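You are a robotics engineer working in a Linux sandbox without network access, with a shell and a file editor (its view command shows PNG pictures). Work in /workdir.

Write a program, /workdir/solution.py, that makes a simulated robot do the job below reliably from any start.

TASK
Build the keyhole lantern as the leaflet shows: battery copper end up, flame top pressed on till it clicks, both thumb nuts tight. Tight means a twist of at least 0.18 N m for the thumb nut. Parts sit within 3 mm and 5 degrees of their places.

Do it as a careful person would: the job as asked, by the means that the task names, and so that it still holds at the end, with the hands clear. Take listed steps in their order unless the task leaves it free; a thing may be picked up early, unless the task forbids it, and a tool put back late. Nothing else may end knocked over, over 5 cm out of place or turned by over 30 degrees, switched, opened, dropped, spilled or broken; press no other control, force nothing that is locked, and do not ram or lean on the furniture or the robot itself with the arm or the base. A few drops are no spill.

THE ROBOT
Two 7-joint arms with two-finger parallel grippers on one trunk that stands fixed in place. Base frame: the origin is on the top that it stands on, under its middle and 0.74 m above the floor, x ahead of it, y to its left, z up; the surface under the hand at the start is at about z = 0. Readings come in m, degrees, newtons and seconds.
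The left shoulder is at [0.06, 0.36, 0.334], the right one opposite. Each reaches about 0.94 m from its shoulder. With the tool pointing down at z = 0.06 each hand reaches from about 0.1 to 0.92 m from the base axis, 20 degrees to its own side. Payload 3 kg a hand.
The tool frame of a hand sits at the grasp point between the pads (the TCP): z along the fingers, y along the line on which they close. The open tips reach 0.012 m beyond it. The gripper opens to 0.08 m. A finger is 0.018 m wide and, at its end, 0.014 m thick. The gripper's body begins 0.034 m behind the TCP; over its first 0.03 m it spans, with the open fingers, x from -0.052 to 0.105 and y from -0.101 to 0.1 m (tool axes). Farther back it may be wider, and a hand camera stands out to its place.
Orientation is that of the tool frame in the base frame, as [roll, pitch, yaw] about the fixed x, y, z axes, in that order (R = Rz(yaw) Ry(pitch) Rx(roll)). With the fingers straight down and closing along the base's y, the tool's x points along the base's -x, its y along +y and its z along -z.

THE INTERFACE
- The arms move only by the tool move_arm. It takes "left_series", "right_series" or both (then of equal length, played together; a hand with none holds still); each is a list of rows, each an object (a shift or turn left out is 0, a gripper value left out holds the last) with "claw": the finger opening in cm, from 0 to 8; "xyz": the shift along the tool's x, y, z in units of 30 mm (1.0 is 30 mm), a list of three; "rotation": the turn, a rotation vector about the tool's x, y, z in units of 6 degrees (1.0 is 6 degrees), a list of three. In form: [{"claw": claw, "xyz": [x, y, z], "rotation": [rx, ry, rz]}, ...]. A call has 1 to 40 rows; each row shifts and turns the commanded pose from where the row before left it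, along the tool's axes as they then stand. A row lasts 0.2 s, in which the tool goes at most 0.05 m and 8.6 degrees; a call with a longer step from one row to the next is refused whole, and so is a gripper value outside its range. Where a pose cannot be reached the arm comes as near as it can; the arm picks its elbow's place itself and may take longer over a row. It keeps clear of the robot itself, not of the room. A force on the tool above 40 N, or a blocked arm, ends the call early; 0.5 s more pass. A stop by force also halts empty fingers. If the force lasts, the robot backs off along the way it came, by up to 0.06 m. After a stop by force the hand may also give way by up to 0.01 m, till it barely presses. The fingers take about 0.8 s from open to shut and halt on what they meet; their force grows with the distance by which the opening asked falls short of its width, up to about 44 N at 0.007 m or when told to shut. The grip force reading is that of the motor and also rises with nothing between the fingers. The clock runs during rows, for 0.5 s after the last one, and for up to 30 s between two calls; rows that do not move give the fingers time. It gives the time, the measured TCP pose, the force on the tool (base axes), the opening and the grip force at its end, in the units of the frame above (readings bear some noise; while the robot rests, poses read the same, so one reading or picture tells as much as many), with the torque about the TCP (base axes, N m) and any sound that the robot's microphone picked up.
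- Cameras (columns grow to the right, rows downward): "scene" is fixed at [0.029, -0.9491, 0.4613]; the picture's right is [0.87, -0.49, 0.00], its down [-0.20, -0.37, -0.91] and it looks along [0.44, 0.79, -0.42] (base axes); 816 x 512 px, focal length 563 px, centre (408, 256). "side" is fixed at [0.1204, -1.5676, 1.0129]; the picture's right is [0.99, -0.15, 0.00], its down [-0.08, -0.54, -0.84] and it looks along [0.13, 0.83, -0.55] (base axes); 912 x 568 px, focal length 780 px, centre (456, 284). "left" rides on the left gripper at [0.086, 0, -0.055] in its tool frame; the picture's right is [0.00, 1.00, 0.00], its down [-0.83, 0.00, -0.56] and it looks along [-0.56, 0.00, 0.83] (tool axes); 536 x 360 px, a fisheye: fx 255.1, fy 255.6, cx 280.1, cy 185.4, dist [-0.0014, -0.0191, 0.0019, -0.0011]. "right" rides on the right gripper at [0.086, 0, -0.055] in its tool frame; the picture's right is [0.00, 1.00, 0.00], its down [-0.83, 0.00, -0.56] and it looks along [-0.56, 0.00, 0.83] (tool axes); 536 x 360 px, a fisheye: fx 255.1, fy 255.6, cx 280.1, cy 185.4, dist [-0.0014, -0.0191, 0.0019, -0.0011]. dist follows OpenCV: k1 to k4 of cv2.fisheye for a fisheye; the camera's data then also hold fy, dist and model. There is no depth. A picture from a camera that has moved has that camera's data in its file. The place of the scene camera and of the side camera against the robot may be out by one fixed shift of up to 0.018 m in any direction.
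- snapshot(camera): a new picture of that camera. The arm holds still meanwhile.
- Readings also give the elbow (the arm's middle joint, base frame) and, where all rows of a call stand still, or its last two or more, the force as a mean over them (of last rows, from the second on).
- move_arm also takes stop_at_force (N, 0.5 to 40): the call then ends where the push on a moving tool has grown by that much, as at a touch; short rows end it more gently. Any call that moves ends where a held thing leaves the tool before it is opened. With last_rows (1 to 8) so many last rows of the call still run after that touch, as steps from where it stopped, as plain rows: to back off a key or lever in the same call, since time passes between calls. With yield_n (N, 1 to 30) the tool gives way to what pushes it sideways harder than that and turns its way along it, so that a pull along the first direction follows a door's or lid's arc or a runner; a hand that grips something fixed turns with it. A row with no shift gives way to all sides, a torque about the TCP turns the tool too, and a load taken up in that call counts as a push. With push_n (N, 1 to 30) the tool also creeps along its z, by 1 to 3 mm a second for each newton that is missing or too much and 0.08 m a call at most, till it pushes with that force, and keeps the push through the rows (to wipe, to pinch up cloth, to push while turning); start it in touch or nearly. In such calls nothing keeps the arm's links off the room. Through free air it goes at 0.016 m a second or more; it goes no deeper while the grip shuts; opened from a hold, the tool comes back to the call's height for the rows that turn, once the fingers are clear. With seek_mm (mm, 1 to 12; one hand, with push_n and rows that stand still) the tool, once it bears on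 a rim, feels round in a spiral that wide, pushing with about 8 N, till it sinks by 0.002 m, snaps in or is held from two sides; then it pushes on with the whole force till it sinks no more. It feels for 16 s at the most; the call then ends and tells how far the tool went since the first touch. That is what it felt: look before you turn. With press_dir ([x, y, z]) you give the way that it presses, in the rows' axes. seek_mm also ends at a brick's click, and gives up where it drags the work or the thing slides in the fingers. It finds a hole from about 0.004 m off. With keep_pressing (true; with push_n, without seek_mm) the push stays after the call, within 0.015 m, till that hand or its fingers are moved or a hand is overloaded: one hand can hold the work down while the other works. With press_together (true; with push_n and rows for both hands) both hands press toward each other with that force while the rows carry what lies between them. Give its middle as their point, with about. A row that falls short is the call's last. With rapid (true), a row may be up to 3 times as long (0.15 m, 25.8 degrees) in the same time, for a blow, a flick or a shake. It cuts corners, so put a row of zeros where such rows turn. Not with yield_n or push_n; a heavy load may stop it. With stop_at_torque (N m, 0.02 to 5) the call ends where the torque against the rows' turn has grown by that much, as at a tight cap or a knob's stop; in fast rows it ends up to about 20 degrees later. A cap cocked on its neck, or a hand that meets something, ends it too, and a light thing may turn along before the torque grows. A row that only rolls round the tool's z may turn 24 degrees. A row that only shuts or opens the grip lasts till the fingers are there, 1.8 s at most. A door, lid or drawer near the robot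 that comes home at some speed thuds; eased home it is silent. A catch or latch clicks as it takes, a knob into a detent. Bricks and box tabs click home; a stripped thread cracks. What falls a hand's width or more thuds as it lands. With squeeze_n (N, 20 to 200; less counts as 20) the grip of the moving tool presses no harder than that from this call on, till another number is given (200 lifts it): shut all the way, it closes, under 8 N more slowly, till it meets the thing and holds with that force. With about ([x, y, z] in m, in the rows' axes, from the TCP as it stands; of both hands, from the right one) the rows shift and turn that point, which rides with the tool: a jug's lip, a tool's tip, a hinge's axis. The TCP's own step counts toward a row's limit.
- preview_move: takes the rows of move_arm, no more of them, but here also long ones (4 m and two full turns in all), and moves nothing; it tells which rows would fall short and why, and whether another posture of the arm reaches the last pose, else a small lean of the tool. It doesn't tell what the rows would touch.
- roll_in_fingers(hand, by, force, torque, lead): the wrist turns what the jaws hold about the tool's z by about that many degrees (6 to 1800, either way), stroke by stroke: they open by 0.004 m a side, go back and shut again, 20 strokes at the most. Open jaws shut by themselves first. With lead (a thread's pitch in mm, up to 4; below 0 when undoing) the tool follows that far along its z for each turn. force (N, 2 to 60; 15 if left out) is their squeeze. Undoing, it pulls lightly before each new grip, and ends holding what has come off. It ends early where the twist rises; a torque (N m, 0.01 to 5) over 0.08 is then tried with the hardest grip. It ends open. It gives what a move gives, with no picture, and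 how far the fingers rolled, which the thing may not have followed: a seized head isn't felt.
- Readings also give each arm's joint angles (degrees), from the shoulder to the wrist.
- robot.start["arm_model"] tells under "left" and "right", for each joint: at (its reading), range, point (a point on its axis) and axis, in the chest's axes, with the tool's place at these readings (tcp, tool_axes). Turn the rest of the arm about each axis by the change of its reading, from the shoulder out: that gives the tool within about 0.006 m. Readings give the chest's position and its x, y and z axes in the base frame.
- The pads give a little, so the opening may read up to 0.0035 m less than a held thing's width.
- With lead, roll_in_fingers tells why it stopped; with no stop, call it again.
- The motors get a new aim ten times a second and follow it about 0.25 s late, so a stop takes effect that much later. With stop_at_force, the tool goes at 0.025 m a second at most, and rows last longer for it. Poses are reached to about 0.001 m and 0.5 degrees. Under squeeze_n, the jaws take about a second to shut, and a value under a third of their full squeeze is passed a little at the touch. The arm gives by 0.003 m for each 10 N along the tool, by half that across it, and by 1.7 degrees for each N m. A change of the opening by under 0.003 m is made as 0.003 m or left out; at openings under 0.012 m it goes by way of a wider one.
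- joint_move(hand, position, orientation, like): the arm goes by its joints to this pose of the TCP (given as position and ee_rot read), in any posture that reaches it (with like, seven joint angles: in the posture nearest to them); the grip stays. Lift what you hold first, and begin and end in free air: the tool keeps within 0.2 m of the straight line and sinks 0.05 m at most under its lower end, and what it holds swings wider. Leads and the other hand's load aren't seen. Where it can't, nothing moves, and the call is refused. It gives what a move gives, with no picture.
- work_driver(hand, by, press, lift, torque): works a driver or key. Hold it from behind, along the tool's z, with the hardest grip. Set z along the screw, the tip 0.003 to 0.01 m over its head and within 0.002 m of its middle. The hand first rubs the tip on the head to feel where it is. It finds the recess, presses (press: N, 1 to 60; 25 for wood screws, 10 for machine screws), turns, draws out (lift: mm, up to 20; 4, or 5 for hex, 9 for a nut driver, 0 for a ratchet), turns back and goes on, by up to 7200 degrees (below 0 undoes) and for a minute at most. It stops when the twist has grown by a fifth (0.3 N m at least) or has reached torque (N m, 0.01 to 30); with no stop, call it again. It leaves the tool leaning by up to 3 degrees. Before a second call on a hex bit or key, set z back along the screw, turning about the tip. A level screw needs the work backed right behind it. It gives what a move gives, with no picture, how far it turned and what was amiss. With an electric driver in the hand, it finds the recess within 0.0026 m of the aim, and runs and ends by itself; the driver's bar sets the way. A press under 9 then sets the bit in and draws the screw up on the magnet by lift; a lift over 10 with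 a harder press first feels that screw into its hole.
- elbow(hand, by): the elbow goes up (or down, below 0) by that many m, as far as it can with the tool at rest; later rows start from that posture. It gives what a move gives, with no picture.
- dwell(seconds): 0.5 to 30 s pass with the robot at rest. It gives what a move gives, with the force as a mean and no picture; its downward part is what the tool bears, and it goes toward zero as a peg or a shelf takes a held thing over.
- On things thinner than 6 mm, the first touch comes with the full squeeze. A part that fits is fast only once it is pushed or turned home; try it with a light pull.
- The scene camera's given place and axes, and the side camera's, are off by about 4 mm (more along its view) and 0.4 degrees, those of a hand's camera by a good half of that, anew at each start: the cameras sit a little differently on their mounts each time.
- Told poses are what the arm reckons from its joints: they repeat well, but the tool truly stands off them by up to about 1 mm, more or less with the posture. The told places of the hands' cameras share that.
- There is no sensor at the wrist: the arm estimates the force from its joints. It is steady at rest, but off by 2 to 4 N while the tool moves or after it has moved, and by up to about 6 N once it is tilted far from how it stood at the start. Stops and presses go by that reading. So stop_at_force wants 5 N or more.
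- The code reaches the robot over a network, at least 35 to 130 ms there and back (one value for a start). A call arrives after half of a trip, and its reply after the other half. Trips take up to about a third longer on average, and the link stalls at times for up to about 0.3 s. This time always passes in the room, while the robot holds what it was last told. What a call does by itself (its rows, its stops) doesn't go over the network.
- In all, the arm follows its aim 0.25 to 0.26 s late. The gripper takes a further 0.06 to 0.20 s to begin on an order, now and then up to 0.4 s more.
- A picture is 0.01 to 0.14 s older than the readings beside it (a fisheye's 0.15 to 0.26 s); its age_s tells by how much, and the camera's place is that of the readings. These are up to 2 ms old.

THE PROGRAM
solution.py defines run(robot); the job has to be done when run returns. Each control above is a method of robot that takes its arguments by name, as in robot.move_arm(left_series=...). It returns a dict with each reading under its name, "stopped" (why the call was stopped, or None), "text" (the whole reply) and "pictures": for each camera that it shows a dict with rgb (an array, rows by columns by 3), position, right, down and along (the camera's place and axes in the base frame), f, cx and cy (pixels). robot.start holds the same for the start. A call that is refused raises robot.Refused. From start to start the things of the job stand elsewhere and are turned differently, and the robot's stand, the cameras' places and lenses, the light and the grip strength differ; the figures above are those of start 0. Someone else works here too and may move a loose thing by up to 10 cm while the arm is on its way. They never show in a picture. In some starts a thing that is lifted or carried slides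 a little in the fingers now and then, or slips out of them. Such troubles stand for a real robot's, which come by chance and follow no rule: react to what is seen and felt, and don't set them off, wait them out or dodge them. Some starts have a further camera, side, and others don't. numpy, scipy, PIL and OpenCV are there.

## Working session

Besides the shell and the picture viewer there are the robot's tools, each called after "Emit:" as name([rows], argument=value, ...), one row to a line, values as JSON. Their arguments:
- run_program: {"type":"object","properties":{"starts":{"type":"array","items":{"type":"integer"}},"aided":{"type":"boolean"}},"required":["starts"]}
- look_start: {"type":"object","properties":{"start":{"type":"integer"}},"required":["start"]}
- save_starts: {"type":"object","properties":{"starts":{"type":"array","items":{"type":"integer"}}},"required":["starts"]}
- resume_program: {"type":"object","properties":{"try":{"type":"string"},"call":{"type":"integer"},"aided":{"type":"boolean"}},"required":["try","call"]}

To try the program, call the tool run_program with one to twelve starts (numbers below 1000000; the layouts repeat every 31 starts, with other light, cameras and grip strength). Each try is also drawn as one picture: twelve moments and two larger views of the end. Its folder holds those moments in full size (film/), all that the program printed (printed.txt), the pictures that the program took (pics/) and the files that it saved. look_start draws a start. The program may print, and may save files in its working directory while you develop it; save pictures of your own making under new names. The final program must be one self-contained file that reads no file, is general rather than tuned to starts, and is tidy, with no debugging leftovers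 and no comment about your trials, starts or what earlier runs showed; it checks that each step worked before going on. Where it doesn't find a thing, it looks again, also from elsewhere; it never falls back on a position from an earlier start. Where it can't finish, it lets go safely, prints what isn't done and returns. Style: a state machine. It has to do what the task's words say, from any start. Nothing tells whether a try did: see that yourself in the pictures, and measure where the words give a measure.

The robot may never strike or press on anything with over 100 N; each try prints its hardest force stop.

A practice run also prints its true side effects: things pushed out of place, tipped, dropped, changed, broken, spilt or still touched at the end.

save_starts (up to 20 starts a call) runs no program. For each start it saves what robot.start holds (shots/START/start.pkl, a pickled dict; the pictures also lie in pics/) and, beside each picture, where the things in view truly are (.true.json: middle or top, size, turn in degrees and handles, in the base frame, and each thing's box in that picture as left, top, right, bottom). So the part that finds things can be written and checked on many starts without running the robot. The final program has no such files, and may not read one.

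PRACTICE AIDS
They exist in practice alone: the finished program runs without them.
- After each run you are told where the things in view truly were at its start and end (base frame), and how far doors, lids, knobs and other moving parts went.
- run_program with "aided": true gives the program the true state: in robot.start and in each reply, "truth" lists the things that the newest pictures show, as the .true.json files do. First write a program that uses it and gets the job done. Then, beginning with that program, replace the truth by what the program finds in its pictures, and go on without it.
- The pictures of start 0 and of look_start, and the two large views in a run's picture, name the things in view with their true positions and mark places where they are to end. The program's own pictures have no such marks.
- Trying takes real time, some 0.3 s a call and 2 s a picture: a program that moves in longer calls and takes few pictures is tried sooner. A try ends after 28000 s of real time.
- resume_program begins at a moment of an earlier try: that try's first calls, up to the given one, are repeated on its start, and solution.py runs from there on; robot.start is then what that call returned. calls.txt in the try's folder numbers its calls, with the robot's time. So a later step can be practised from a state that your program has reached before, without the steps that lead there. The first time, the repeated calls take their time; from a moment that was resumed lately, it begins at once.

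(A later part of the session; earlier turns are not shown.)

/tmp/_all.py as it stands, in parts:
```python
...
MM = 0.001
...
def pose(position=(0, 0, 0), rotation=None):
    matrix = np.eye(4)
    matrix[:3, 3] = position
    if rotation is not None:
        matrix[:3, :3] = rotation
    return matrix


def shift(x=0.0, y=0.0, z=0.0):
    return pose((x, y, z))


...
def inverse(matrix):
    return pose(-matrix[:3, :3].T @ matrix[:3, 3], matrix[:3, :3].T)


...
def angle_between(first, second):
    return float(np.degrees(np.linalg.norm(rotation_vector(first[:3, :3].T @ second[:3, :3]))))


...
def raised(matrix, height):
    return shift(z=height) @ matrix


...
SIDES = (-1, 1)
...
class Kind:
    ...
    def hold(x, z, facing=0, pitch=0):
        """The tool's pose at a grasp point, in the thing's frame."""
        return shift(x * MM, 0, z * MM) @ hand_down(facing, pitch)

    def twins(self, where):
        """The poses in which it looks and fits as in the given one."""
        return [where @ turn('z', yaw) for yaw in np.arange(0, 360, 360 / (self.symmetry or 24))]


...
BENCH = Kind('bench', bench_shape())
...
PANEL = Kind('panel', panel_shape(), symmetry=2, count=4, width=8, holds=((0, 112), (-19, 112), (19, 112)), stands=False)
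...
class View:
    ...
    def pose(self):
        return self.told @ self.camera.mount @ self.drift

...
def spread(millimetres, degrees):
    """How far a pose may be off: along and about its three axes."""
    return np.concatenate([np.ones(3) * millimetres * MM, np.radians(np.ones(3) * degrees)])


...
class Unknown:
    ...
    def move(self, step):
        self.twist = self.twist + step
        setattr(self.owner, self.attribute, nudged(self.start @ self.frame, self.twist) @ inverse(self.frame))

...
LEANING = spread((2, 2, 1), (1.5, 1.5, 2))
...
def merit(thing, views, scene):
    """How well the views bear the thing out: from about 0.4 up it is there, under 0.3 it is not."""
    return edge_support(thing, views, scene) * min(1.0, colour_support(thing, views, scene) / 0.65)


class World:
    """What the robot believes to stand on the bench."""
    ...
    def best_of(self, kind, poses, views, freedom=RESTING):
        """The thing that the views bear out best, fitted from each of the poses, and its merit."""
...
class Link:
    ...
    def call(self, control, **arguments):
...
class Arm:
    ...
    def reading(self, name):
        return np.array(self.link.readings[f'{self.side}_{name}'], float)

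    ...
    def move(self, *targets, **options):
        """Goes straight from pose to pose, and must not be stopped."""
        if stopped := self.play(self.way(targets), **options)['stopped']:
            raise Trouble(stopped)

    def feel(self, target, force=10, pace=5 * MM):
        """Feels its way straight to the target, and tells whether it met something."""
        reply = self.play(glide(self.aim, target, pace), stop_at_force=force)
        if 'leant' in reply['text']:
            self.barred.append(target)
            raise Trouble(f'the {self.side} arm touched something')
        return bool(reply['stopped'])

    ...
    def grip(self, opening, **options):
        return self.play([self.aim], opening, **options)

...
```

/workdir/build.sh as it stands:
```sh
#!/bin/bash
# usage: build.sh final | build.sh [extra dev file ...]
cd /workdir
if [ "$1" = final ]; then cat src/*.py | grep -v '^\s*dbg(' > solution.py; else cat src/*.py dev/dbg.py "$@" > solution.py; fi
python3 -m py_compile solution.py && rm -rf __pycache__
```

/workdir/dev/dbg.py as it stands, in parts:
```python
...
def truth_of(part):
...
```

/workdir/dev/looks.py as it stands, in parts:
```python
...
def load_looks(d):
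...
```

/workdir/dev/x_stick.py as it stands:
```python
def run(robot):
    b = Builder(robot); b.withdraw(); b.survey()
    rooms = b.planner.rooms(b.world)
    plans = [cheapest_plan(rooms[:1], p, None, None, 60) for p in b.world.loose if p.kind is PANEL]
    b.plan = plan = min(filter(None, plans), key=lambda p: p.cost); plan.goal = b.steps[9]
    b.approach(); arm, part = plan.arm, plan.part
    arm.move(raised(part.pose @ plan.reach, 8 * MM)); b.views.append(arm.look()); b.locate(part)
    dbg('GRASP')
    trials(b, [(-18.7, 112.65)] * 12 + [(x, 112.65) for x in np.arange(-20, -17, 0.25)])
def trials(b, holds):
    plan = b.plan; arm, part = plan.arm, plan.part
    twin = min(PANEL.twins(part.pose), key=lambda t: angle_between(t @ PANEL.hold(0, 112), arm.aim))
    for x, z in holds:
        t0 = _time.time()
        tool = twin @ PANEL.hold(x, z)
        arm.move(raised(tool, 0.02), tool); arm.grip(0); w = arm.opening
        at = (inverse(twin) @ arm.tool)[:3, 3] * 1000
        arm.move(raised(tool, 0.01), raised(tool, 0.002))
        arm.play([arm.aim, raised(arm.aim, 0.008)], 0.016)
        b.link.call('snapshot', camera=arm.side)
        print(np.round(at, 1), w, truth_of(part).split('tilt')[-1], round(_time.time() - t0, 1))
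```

Emit:
run_program(starts=[3,6], aided=true)

```text
start 3: the program crashed; ended at 112 s after 85 calls; force stops 1, the hardest at 40 N; side effects: ln panel1 is still touched; picture: runs/034_start3/film.png
truly, at the start (base frame, m): grooved post middle [0.502, 0.475, 0.084], turned -109.0 degrees; lantern panel middle [0.434, 0.351, 0.072], turned -109.0 degrees; grooved post middle [0.577, 0.449, 0.084], turned -109.0 degrees; lantern panel middle [0.474, 0.338, 0.072], turned -109.0 degrees; grooved post middle [0.482, 0.418, 0.084], turned -109.0 degrees; lantern panel middle [0.513, 0.324, 0.072], turned -109.0 degrees; grooved post middle [0.557, 0.392, 0.084], turned -109.0 degrees; lantern panel middle [0.553, 0.31, 0.072], turned -109.0 degrees; candle dish middle [0.198, -0.032, 0.008], turned -20.0 degrees; candle body middle [0.082, -0.153, 0.021], turned -150.0 degrees; battery middle [0.245, -0.214, 0.025], turned -159.0 degrees; amber tube middle [0.123, -0.245, 0.049], turned 26.0 degrees; lantern roof middle [0.377, -0.102, 0.015], turned -114.0 degrees; lantern handle middle [0.252, 0.179, 0.027], turned 76.0 degrees; flame top middle [0.472, 0.042, 0.02], turned 64.0 degrees; thumb nut middle [0.164, 0.094, 0.009], turned -153.0 degrees
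truly, at the end (base frame, m): grooved post middle [0.502, 0.475, 0.084], turned -109.0 degrees; lantern panel middle [0.434, 0.351, 0.072], turned -109.0 degrees; grooved post middle [0.577, 0.449, 0.084], turned -109.0 degrees; lantern panel middle [0.471, 0.338, 0.072], turned -109.0 degrees; grooved post middle [0.482, 0.418, 0.084], turned -109.0 degrees; lantern panel middle [0.513, 0.324, 0.072], turned -109.0 degrees; grooved post middle [0.557, 0.392, 0.084], turned -109.0 degrees; lantern panel middle [0.553, 0.31, 0.072], turned -109.0 degrees; candle dish middle [0.198, -0.032, 0.008], turned -20.0 degrees; candle body middle [0.082, -0.153, 0.021], turned -150.0 degrees; battery middle [0.245, -0.214, 0.025], turned -159.0 degrees; amber tube middle [0.123, -0.245, 0.049], turned 26.0 degrees; lantern roof middle [0.377, -0.102, 0.015], turned -114.0 degrees; lantern handle middle [0.252, 0.179, 0.027], turned 76.0 degrees; flame top middle [0.472, 0.042, 0.02], turned 64.0 degrees; thumb nut middle [0.164, 0.094, 0.009], turned -153.0 degrees
[-18.7  -0.4 112.4] 0.0075  0 z [0.008, 0.136] 9.4
[-18.7  -0.  112.4] 0.0075  0 z [0.008, 0.136] 10.9
[-18.6  -0.3 112.7] 0.0072  2 z [0.017, 0.146] 11.6
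[-18.8  -0.5 112.8] 0.0073  2 z [0.018, 0.146] 11.8
[-18.9   0.  112.8] 0.0072  2 z [0.018, 0.146] 12.4
[-19.1   0.2 112.7] 0.0073  2 z [0.018, 0.146] 13.8
Traceback (most recent call last):
  File "solution.py", line 2100, in run
    trials(b, [(-18.7, 112.65)] * 12 + [(x, 112.65) for x in np.arange(-20, -17, 0.25)])
    ~~~~~~^^^^^^^^^^^^^^^^^^^^^^^^^^^^^^^^^^^^^^^^^^^^^^^^^^^^^^^^^^^^^^^^^^^^^^^^^^^^^^
  File "solution.py", line 2107, in trials
    arm.move(raised(tool, 0.02), tool); arm.grip(0); w = arm.opening
    ~~~~~~~~^^^^^^^^^^^^^^^^^^^^^^^^^^
  File "solution.py", line 1267, in move
    raise Trouble(stopped)
<run_path>.Trouble: stopped in row 2 (left hand): the force on the tool passed its limit at 40 N (the readings are from after the stop); the commanded pose is now the measured one

start 6: the program ran to its end; ended at 192 s after 173 calls; force stops 0; side effects: none; picture: runs/034_start6/film.png
truly, at the start (base frame, m): grooved post middle [0.392, 0.371, 0.084], turned -95.0 degrees; lantern panel middle [0.357, 0.234, 0.072], turned -95.0 degrees; grooved post middle [0.471, 0.364, 0.084], turned -95.0 degrees; lantern panel middle [0.398, 0.231, 0.072], turned -95.0 degrees; grooved post middle [0.386, 0.311, 0.084], turned -95.0 degrees; lantern panel middle [0.44, 0.227, 0.072], turned -95.0 degrees; grooved post middle [0.466, 0.304, 0.084], turned -95.0 degrees; lantern panel middle [0.482, 0.223, 0.072], turned -95.0 degrees; candle dish middle [0.161, 0.069, 0.008], turned 37.0 degrees; candle body middle [0.147, -0.244, 0.021], turned 149.0 degrees; battery middle [0.336, -0.227, 0.025], turned 105.0 degrees; amber tube middle [0.135, -0.02, 0.049], turned -90.0 degrees; lantern roof middle [0.462, -0.413, 0.015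], turned 37.0 degrees; lantern handle middle [0.452, -0.042, 0.027], turned 96.0 degrees; flame top middle [0.208, -0.203, 0.02], turned -1.0 degrees; thumb nut middle [0.293, -0.333, 0.009], turned -82.0 degrees
truly, at the end (base frame, m): grooved post middle [0.392, 0.371, 0.084], turned -95.0 degrees; lantern panel middle [0.357, 0.234, 0.072], turned -95.0 degrees; grooved post middle [0.471, 0.364, 0.084], turned -95.0 degrees; lantern panel middle [0.399, 0.231, 0.072], turned -95.0 degrees; grooved post middle [0.386, 0.311, 0.084], turned -95.0 degrees; lantern panel middle [0.438, 0.228, 0.072], turned -95.0 degrees; grooved post middle [0.466, 0.304, 0.084], turned -95.0 degrees; lantern panel middle [0.482, 0.223, 0.072], turned -95.0 degrees; candle dish middle [0.161, 0.069, 0.008], turned 37.0 degrees; candle body middle [0.147, -0.244, 0.021], turned 149.0 degrees; battery middle [0.336, -0.227, 0.025], turned 105.0 degrees; amber tube middle [0.135, -0.02, 0.049], turned -90.0 degrees; lantern roof middle [0.462, -0.413, 0.015], turned 37.0 degrees; lantern handle middle [0.452, -0.042, 0.027], turned 96.0 degrees; flame top middle [0.208, -0.203, 0.02], turned -1.0 degrees; thumb nut middle [0.293, -0.333, 0.009], turned -82.0 degrees
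[-18.8  -0.  113.2] 0.0076  0 z [0.008, 0.136] 9.6
[-18.8  -0.4 112.7] 0.0076  1 z [0.008, 0.136] 11.8
[-18.8  -0.3 112.8] 0.0076  0 z [0.008, 0.136] 11.7
[-18.7   0.1 112.9] 0.0073  0 z [0.008, 0.136] 11.9
[-18.6   0.3 112.9] 0.0076  0 z [0.008, 0.136] 9.8
[-18.7  -0.2 112.4] 0.0076  2 z [0.008, 0.136] 10.1
[-18.9  -0.3 112.7] 0.0076  1 z [0.008, 0.136] 12.3
[-18.6   0.2 113.1] 0.0073  1 z [0.008, 0.136] 12.9
[-18.9   0.1 112.2] 0.0076  0 z [0.008, 0.136] 12.3
[-18.5  -0.6 112.7] 0.0073  0 z [0.008, 0.136] 11.8
[-18.5  -0.4 112.6] 0.0073  0 z [0.008, 0.136] 11.6
[-18.6   0.  112.9] 0.0073  0 z [0.008, 0.136] 11.8
[-20.   -0.2 112.9] 0.0076  0 z [0.008, 0.136] 11.0
[-19.3  -0.2 112.7] 0.0076  0 z [0.008, 0.136] 10.2
[-19.1   0.3 112.4] 0.0076  0 z [0.008, 0.136] 7.6
[-19.   -0.5 113.2] 0.0073  0 z [0.008, 0.136] 9.8
[-18.9  -0.3 113. ] 0.0073  1 z [0.008, 0.136] 11.4
[-18.3  -0.2 112.9] 0.0073  1 z [0.008, 0.136] 11.1
[-18.2  -0.3 112.9] 0.0073  0 z [0.008, 0.136] 9.7
[-18.1  -0.4 113. ] 0.0073  0 z [0.008, 0.136] 11.0
[-17.4  -0.6 112.3] 0.0073  1 z [0.008, 0.136] 12.4
[-17.1  -0.5 112.4] 0.0073  0 z [0.008, 0.136] 11.8
[-16.7  -0.3 112.7] 0.0073  0 z [0.008, 0.136] 12.1
[-16.7   0.1 113.1] 0.0073  2 z [0.008, 0.136] 10.6
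```

```bash
cd /workdir && python3 - <<'EOF'
s=open('dev/x_stick.py').read()
s=s[:s.index("    trials(b, [")]+'''    for hold, n in (((-17.5, 114.4), 8), ((0, 112.5), 8), ((-18.65, 112.7), 16)): trials(b, hold, n)
def trials(b, hold, n):
    plan = b.plan; arm, part = plan.arm, plan.part
    twin = min(PANEL.twins(part.pose), key=lambda t: angle_between(t @ PANEL.hold(0, 112), arm.aim))
    rng = np.random.default_rng(0); t0 = _time.time()
    arm.grip(0.014); arm.move(raised(twin @ PANEL.hold(*hold), 0.004))
    def stuck():
        b.link.call('snapshot', camera=arm.side)
        return float(truth_of(part).split('z [')[-1].split(',')[0]) > 0.0095
    for k in range(n):
        poses, claws = [], []
        for i in range(6):
            tool = twin @ PANEL.hold(*(hold + rng.uniform(-0.4, 0.4, 2)))
            poses += [tool, tool, tool, tool, raised(tool, 0.004)]; claws += [1.4, 1.4, 0, 1.4, 1.4]
        rows = arm.rows(poses)
        for r, c in zip(rows, claws): r['claw'] = c
        r = b.link.call('move_arm', **{f'{arm.side}_series': rows}); arm.aim = arm.tool if r['stopped'] else poses[-1]
        if stuck():
            print('stuck', hold, k, r['stopped'])
            for f in (10, 18, 26, 35):
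                met = arm.feel(raised(tool, -14 * MM), f, 1 * MM); z = (arm.tool - tool)[2, 3] * 1000; ff = arm.reading('ft_force')
                arm.move(raised(tool, 0.004)); s = stuck(); print('  strip', f, met, round(z, 1), ff, s)
                if not s: break
    print(hold, 'done', round(_time.time() - t0))
'''
open('dev/x_stick.py','w').write(s)
EOF
bash build.sh dev/x_stick.py
```

```text
(no output)
```

Emit:
run_program(starts=[3,6,34], aided=true)

```text
start 3: the program ran to its end; ended at 425 s after 124 calls; force stops 0; side effects: none; picture: runs/035_start3/film.png
truly, at the start (base frame, m): grooved post middle [0.502, 0.475, 0.084], turned -109.0 degrees; lantern panel middle [0.434, 0.351, 0.072], turned -109.0 degrees; grooved post middle [0.577, 0.449, 0.084], turned -109.0 degrees; lantern panel middle [0.474, 0.338, 0.072], turned -109.0 degrees; grooved post middle [0.482, 0.418, 0.084], turned -109.0 degrees; lantern panel middle [0.513, 0.324, 0.072], turned -109.0 degrees; grooved post middle [0.557, 0.392, 0.084], turned -109.0 degrees; lantern panel middle [0.553, 0.31, 0.072], turned -109.0 degrees; candle dish middle [0.198, -0.032, 0.008], turned -20.0 degrees; candle body middle [0.082, -0.153, 0.021], turned -150.0 degrees; battery middle [0.245, -0.214, 0.025], turned -159.0 degrees; amber tube middle [0.123, -0.245, 0.049], turned 26.0 degrees; lantern roof middle [0.377, -0.102, 0.015], turned -114.0 degrees; lantern handle middle [0.252, 0.179, 0.027], turned 76.0 degrees; flame top middle [0.472, 0.042, 0.02], turned 64.0 degrees; thumb nut middle [0.164, 0.094, 0.009], turned -153.0 degrees
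truly, at the end (base frame, m): grooved post middle [0.502, 0.475, 0.084], turned -109.0 degrees; lantern panel middle [0.434, 0.351, 0.072], turned -109.0 degrees; grooved post middle [0.577, 0.449, 0.084], turned -109.0 degrees; lantern panel middle [0.473, 0.337, 0.072], turned -109.0 degrees; grooved post middle [0.482, 0.418, 0.084], turned -109.0 degrees; lantern panel middle [0.513, 0.324, 0.072], turned -109.0 degrees; grooved post middle [0.557, 0.392, 0.084], turned -109.0 degrees; lantern panel middle [0.553, 0.31, 0.072], turned -109.0 degrees; candle dish middle [0.198, -0.032, 0.008], turned -20.0 degrees; candle body middle [0.082, -0.153, 0.021], turned -150.0 degrees; battery middle [0.245, -0.214, 0.025], turned -159.0 degrees; amber tube middle [0.123, -0.245, 0.049], turned 26.0 degrees; lantern roof middle [0.377, -0.102, 0.015], turned -114.0 degrees; lantern handle middle [0.252, 0.179, 0.027], turned 76.0 degrees; flame top middle [0.472, 0.042, 0.02], turned 64.0 degrees; thumb nut middle [0.164, 0.094, 0.009], turned -153.0 degrees
(-17.5, 114.4) done 143
(0, 112.5) done 125
(-18.65, 112.7) done 273

start 6: the program ran to its end; ended at 424 s after 123 calls; force stops 0; side effects: none; picture: runs/035_start6/film.png
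truly, at the start (base frame, m): grooved post middle [0.392, 0.371, 0.084], turned -95.0 degrees; lantern panel middle [0.357, 0.234, 0.072], turned -95.0 degrees; grooved post middle [0.471, 0.364, 0.084], turned -95.0 degrees; lantern panel middle [0.398, 0.231, 0.072], turned -95.0 degrees; grooved post middle [0.386, 0.311, 0.084], turned -95.0 degrees; lantern panel middle [0.44, 0.227, 0.072], turned -95.0 degrees; grooved post middle [0.466, 0.304, 0.084], turned -95.0 degrees; lantern panel middle [0.482, 0.223, 0.072], turned -95.0 degrees; candle dish middle [0.161, 0.069, 0.008], turned 37.0 degrees; candle body middle [0.147, -0.244, 0.021], turned 149.0 degrees; battery middle [0.336, -0.227, 0.025], turned 105.0 degrees; amber tube middle [0.135, -0.02, 0.049], turned -90.0 degrees; lantern roof middle [0.462, -0.413, 0.015], turned 37.0 degrees; lantern handle middle [0.452, -0.042, 0.027], turned 96.0 degrees; flame top middle [0.208, -0.203, 0.02], turned -1.0 degrees; thumb nut middle [0.293, -0.333, 0.009], turned -82.0 degrees
truly, at the end (base frame, m): grooved post middle [0.392, 0.371, 0.084], turned -95.0 degrees; lantern panel middle [0.357, 0.234, 0.072], turned -95.0 degrees; grooved post middle [0.471, 0.364, 0.084], turned -95.0 degrees; lantern panel middle [0.398, 0.231, 0.072], turned -95.0 degrees; grooved post middle [0.386, 0.311, 0.084], turned -95.0 degrees; lantern panel middle [0.439, 0.226, 0.072], turned -95.0 degrees; grooved post middle [0.466, 0.304, 0.084], turned -95.0 degrees; lantern panel middle [0.482, 0.223, 0.072], turned -95.0 degrees; candle dish middle [0.161, 0.069, 0.008], turned 37.0 degrees; candle body middle [0.147, -0.244, 0.021], turned 149.0 degrees; battery middle [0.336, -0.227, 0.025], turned 105.0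 degrees; amber tube middle [0.135, -0.02, 0.049], turned -90.0 degrees; lantern roof middle [0.462, -0.413, 0.015], turned 37.0 degrees; lantern handle middle [0.452, -0.042, 0.027], turned 96.0 degrees; flame top middle [0.208, -0.203, 0.02], turned -1.0 degrees; thumb nut middle [0.293, -0.333, 0.009], turned -82.0 degrees
(-17.5, 114.4) done 143
(0, 112.5) done 115
(-18.65, 112.7) done 261

start 34: the program ran to its end; ended at 421 s after 124 calls; force stops 0; side effects: none; picture: runs/035_start34/film.png
truly, at the start (base frame, m): grooved post middle [0.502, 0.475, 0.084], turned -109.0 degrees; lantern panel middle [0.434, 0.351, 0.072], turned -109.0 degrees; grooved post middle [0.577, 0.449, 0.084], turned -109.0 degrees; lantern panel middle [0.474, 0.338, 0.072], turned -109.0 degrees; grooved post middle [0.482, 0.418, 0.084], turned -109.0 degrees; lantern panel middle [0.513, 0.324, 0.072], turned -109.0 degrees; grooved post middle [0.557, 0.392, 0.084], turned -109.0 degrees; lantern panel middle [0.553, 0.31, 0.072], turned -109.0 degrees; candle dish middle [0.198, -0.032, 0.008], turned -20.0 degrees; candle body middle [0.082, -0.153, 0.021], turned -150.0 degrees; battery middle [0.245, -0.214, 0.025], turned -159.0 degrees; amber tube middle [0.123, -0.245, 0.049], turned 26.0 degrees; lantern roof middle [0.377, -0.102, 0.015], turned -114.0 degrees; lantern handle middle [0.252, 0.179, 0.027], turned 76.0 degrees; flame top middle [0.472, 0.042, 0.02], turned 64.0 degrees; thumb nut middle [0.164, 0.094, 0.009], turned -153.0 degrees
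truly, at the end (base frame, m): grooved post middle [0.502, 0.475, 0.084], turned -109.0 degrees; lantern panel middle [0.434, 0.352, 0.072], turned -109.0 degrees; grooved post middle [0.577, 0.449, 0.084], turned -109.0 degrees; lantern panel middle [0.473, 0.337, 0.072], turned -109.0 degrees; grooved post middle [0.482, 0.418, 0.084], turned -109.0 degrees; lantern panel middle [0.513, 0.324, 0.072], turned -109.0 degrees; grooved post middle [0.557, 0.392, 0.084], turned -109.0 degrees; lantern panel middle [0.553, 0.31, 0.072], turned -109.0 degrees; candle dish middle [0.198, -0.032, 0.008], turned -20.0 degrees; candle body middle [0.082, -0.153, 0.021], turned -150.0 degrees; battery middle [0.245, -0.214, 0.025], turned -159.0 degrees; amber tube middle [0.123, -0.245, 0.049], turned 26.0 degrees; lantern roof middle [0.377, -0.102, 0.015], turned -114.0 degrees; lantern handle middle [0.252, 0.179, 0.027], turned 76.0 degrees; flame top middle [0.472, 0.042, 0.02], turned 64.0 degrees; thumb nut middle [0.164, 0.094, 0.009], turned -153.0 degrees
(-17.5, 114.4) done 149
(0, 112.5) done 128
(-18.65, 112.7) done 269
```

```bash
cd /workdir; ls -l --time-style=+%T runs/035*/solution.py runs/035*/printed.txt | awk '{print $6,$7}'
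```

```text
01:01:48 runs/035_start3/printed.txt
00:50:59 runs/035_start3/solution.py
01:01:47 runs/035_start34/printed.txt
00:50:59 runs/035_start34/solution.py
01:01:21 runs/035_start6/printed.txt
00:50:57 runs/035_start6/solution.py
```

```bash
cd /workdir
cat > /tmp/a.py <<'EOF'
exec(open('/workdir/dev/looks.py').read())
for d in ('runs/033_start3','runs/033_start7'):
    recs,cams=load_looks(d); out=[]
    for r in recs:
        if r['state']=='CHECK' and r['call']<780:
            v=r['view']; v.drift=r['drift']; th=r['thing']; kind=th.kind
            W=World(); W.loose=[t for t in r['scene'].values() if t is not th and t.kind is not BENCH]; W.is_free=lambda t:True
            seat=r['part'][2]
            _,s=W.best_of(kind,[seat],[v],spread(1,(0.4,0.4,1)))
            tool=v.pose@inverse(v.told@v.camera.mount)@v.tool
            _,c=W.best_of(kind,[tool@shift(y=side*(r['opening']-kind.width*MM)/2)@r['grip'] for side in SIDES],[v],LEANING)
            out.append(f"{kind.name[:5]} {s:.2f}/{c:.2f}")
    print(d,' '.join(out))
    S=[r for r in recs if r['state']=='SURVEY'][10:20]; sc=[t for t in S[-1]['scene'].values() if t.kind is not BENCH]
    print([(t.kind.name[:5],round(merit(t,[r['view'] for r in S],sc),2)) for t in sc])
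EOF
python3 /tmp/a.py
```

```text
bash:  4120 Killed                     python3 /tmp/a.py
```

```bash
cd /workdir && wc -l src/*.py dev/*.py && cat build.sh
```

```text
# NOTES (dev)
Leaflet: 1 base(fixed by cleats, 2 rods) 2 dish 3 body 4 battery 5 flame top 6 tube 7 posts x4 8 panels x4 9 roof 10 handle 11 nuts x2
shots/N = saved starts 0..30 (truth capped to 16 things; base not listed). start 17: battery lies on its side. Wooden block with hole + red tray are spare things.
dev/mont.py out cols scale files... ; dev/truth.py things(s)
Rough dims (mm): base 190x140x18, sockets ~19 sq at +-47.5, recess D61, rods at +-78.5 top z 177; posts grooves 9x5 on local +x,+y; roof holes D8 at +-78.5, knob 44x44
Hand cam told mount: (0.0856,0,-0.0545) in tool, tilt 34.25deg; true mount off ~2mm. dev/cam0.py = Cam(path), plane(), tri()
Right arm can't point straight down within ~0.25 of its shoulder at low z (elbow limit 174).
Motion: commanded pose persists across calls (rows accumulate); stick-slip ~1mm/0.3deg. preview_move text: "every row is in reach" or "... would fall short". Pads flat.
Hand (tool frame): pad z +12..-7, x+-9, y w/2..w/2+14.5; finger root z -24..-34 y to w/2+26; body z -34..-112 x+-20..30 y+-102; box x -52..-30 z -47..-83 y+-15; camera x74..112 z-50..-85; link7 r45 z<-110, pilot along y to 90; link6 lowest 156 above TCP; link5 on +axis6 side
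Stand at origin: r50 z0-50, plate x -120..85 y+-28 z 95..120, pole slants to -x.
Code: src/*.py concatenated by build.sh into solution.py
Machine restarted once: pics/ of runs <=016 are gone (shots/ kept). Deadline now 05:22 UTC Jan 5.
SLIP seen (run 017 start 6): post slid 4.7 mm down during carry. dev/edit.py: sub(), between(). dev/looks.py: load_looks(run), crop, refit.
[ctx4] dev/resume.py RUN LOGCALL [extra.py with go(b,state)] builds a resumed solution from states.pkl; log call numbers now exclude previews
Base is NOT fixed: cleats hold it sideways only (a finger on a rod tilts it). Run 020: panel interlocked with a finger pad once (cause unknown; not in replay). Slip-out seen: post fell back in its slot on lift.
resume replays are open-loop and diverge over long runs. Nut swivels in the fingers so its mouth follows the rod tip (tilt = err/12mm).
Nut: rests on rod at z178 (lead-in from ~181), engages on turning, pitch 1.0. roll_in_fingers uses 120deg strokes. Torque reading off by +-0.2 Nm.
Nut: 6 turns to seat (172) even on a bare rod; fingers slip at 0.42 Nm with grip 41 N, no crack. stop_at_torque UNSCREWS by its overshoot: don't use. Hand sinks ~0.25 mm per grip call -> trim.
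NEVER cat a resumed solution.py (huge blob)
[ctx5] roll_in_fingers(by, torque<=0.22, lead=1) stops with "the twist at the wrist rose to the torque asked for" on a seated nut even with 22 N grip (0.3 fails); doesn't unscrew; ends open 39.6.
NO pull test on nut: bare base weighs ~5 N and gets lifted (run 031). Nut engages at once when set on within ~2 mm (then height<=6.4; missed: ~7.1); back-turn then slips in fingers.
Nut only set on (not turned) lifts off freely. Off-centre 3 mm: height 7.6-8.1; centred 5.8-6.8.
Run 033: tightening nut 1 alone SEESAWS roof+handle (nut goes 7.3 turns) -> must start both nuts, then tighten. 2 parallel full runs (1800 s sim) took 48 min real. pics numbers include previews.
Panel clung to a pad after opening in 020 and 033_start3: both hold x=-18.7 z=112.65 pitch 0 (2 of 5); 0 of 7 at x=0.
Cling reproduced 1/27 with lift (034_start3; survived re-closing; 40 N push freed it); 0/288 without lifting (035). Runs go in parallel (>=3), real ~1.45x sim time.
   280 src/10_geometry.py
   164 src/20_shapes.py
    90 src/25_kit.py
   280 src/30_vision.py
    86 src/35_search.py
   187 src/38_world.py
   223 src/40_arms.py
   264 src/60_planning.py
   423 src/70_builder.py
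    34 dev/base_lib.py
    46 dev/cam0.py
    94 dev/dbg.py
     7 dev/edit.py
    65 dev/lib.py
    70 dev/looks.py
    33 dev/measure.py
    17 dev/mont.py
    82 dev/old_shapes.py
     9 dev/pics.py
    13 dev/resume.py
    22 dev/t_dims.py
    44 dev/t_finger.py
     7 dev/t_held.py
    32 dev/t_plan.py
     8 dev/t_stock.py
     7 dev/truth.py
    13 dev/world.py
    52 dev/x_inspect.py
     4 dev/x_lean.py
     9 dev/x_nuts.py
    22 dev/x_prev.py
    32 dev/x_stick.py
    27 dev/x_survey.py
    26 dev/x_trim.py
  2772 total
#!/bin/bash
# usage: build.sh final | build.sh [extra dev file ...]
cd /workdir
if [ "$1" = final ]; then cat src/*.py | grep -v '^\s*dbg(' > solution.py; else cat src/*.py dev/dbg.py "$@" > solution.py; fi
python3 -m py_compile solution.py && rm -rf __pycache__
```

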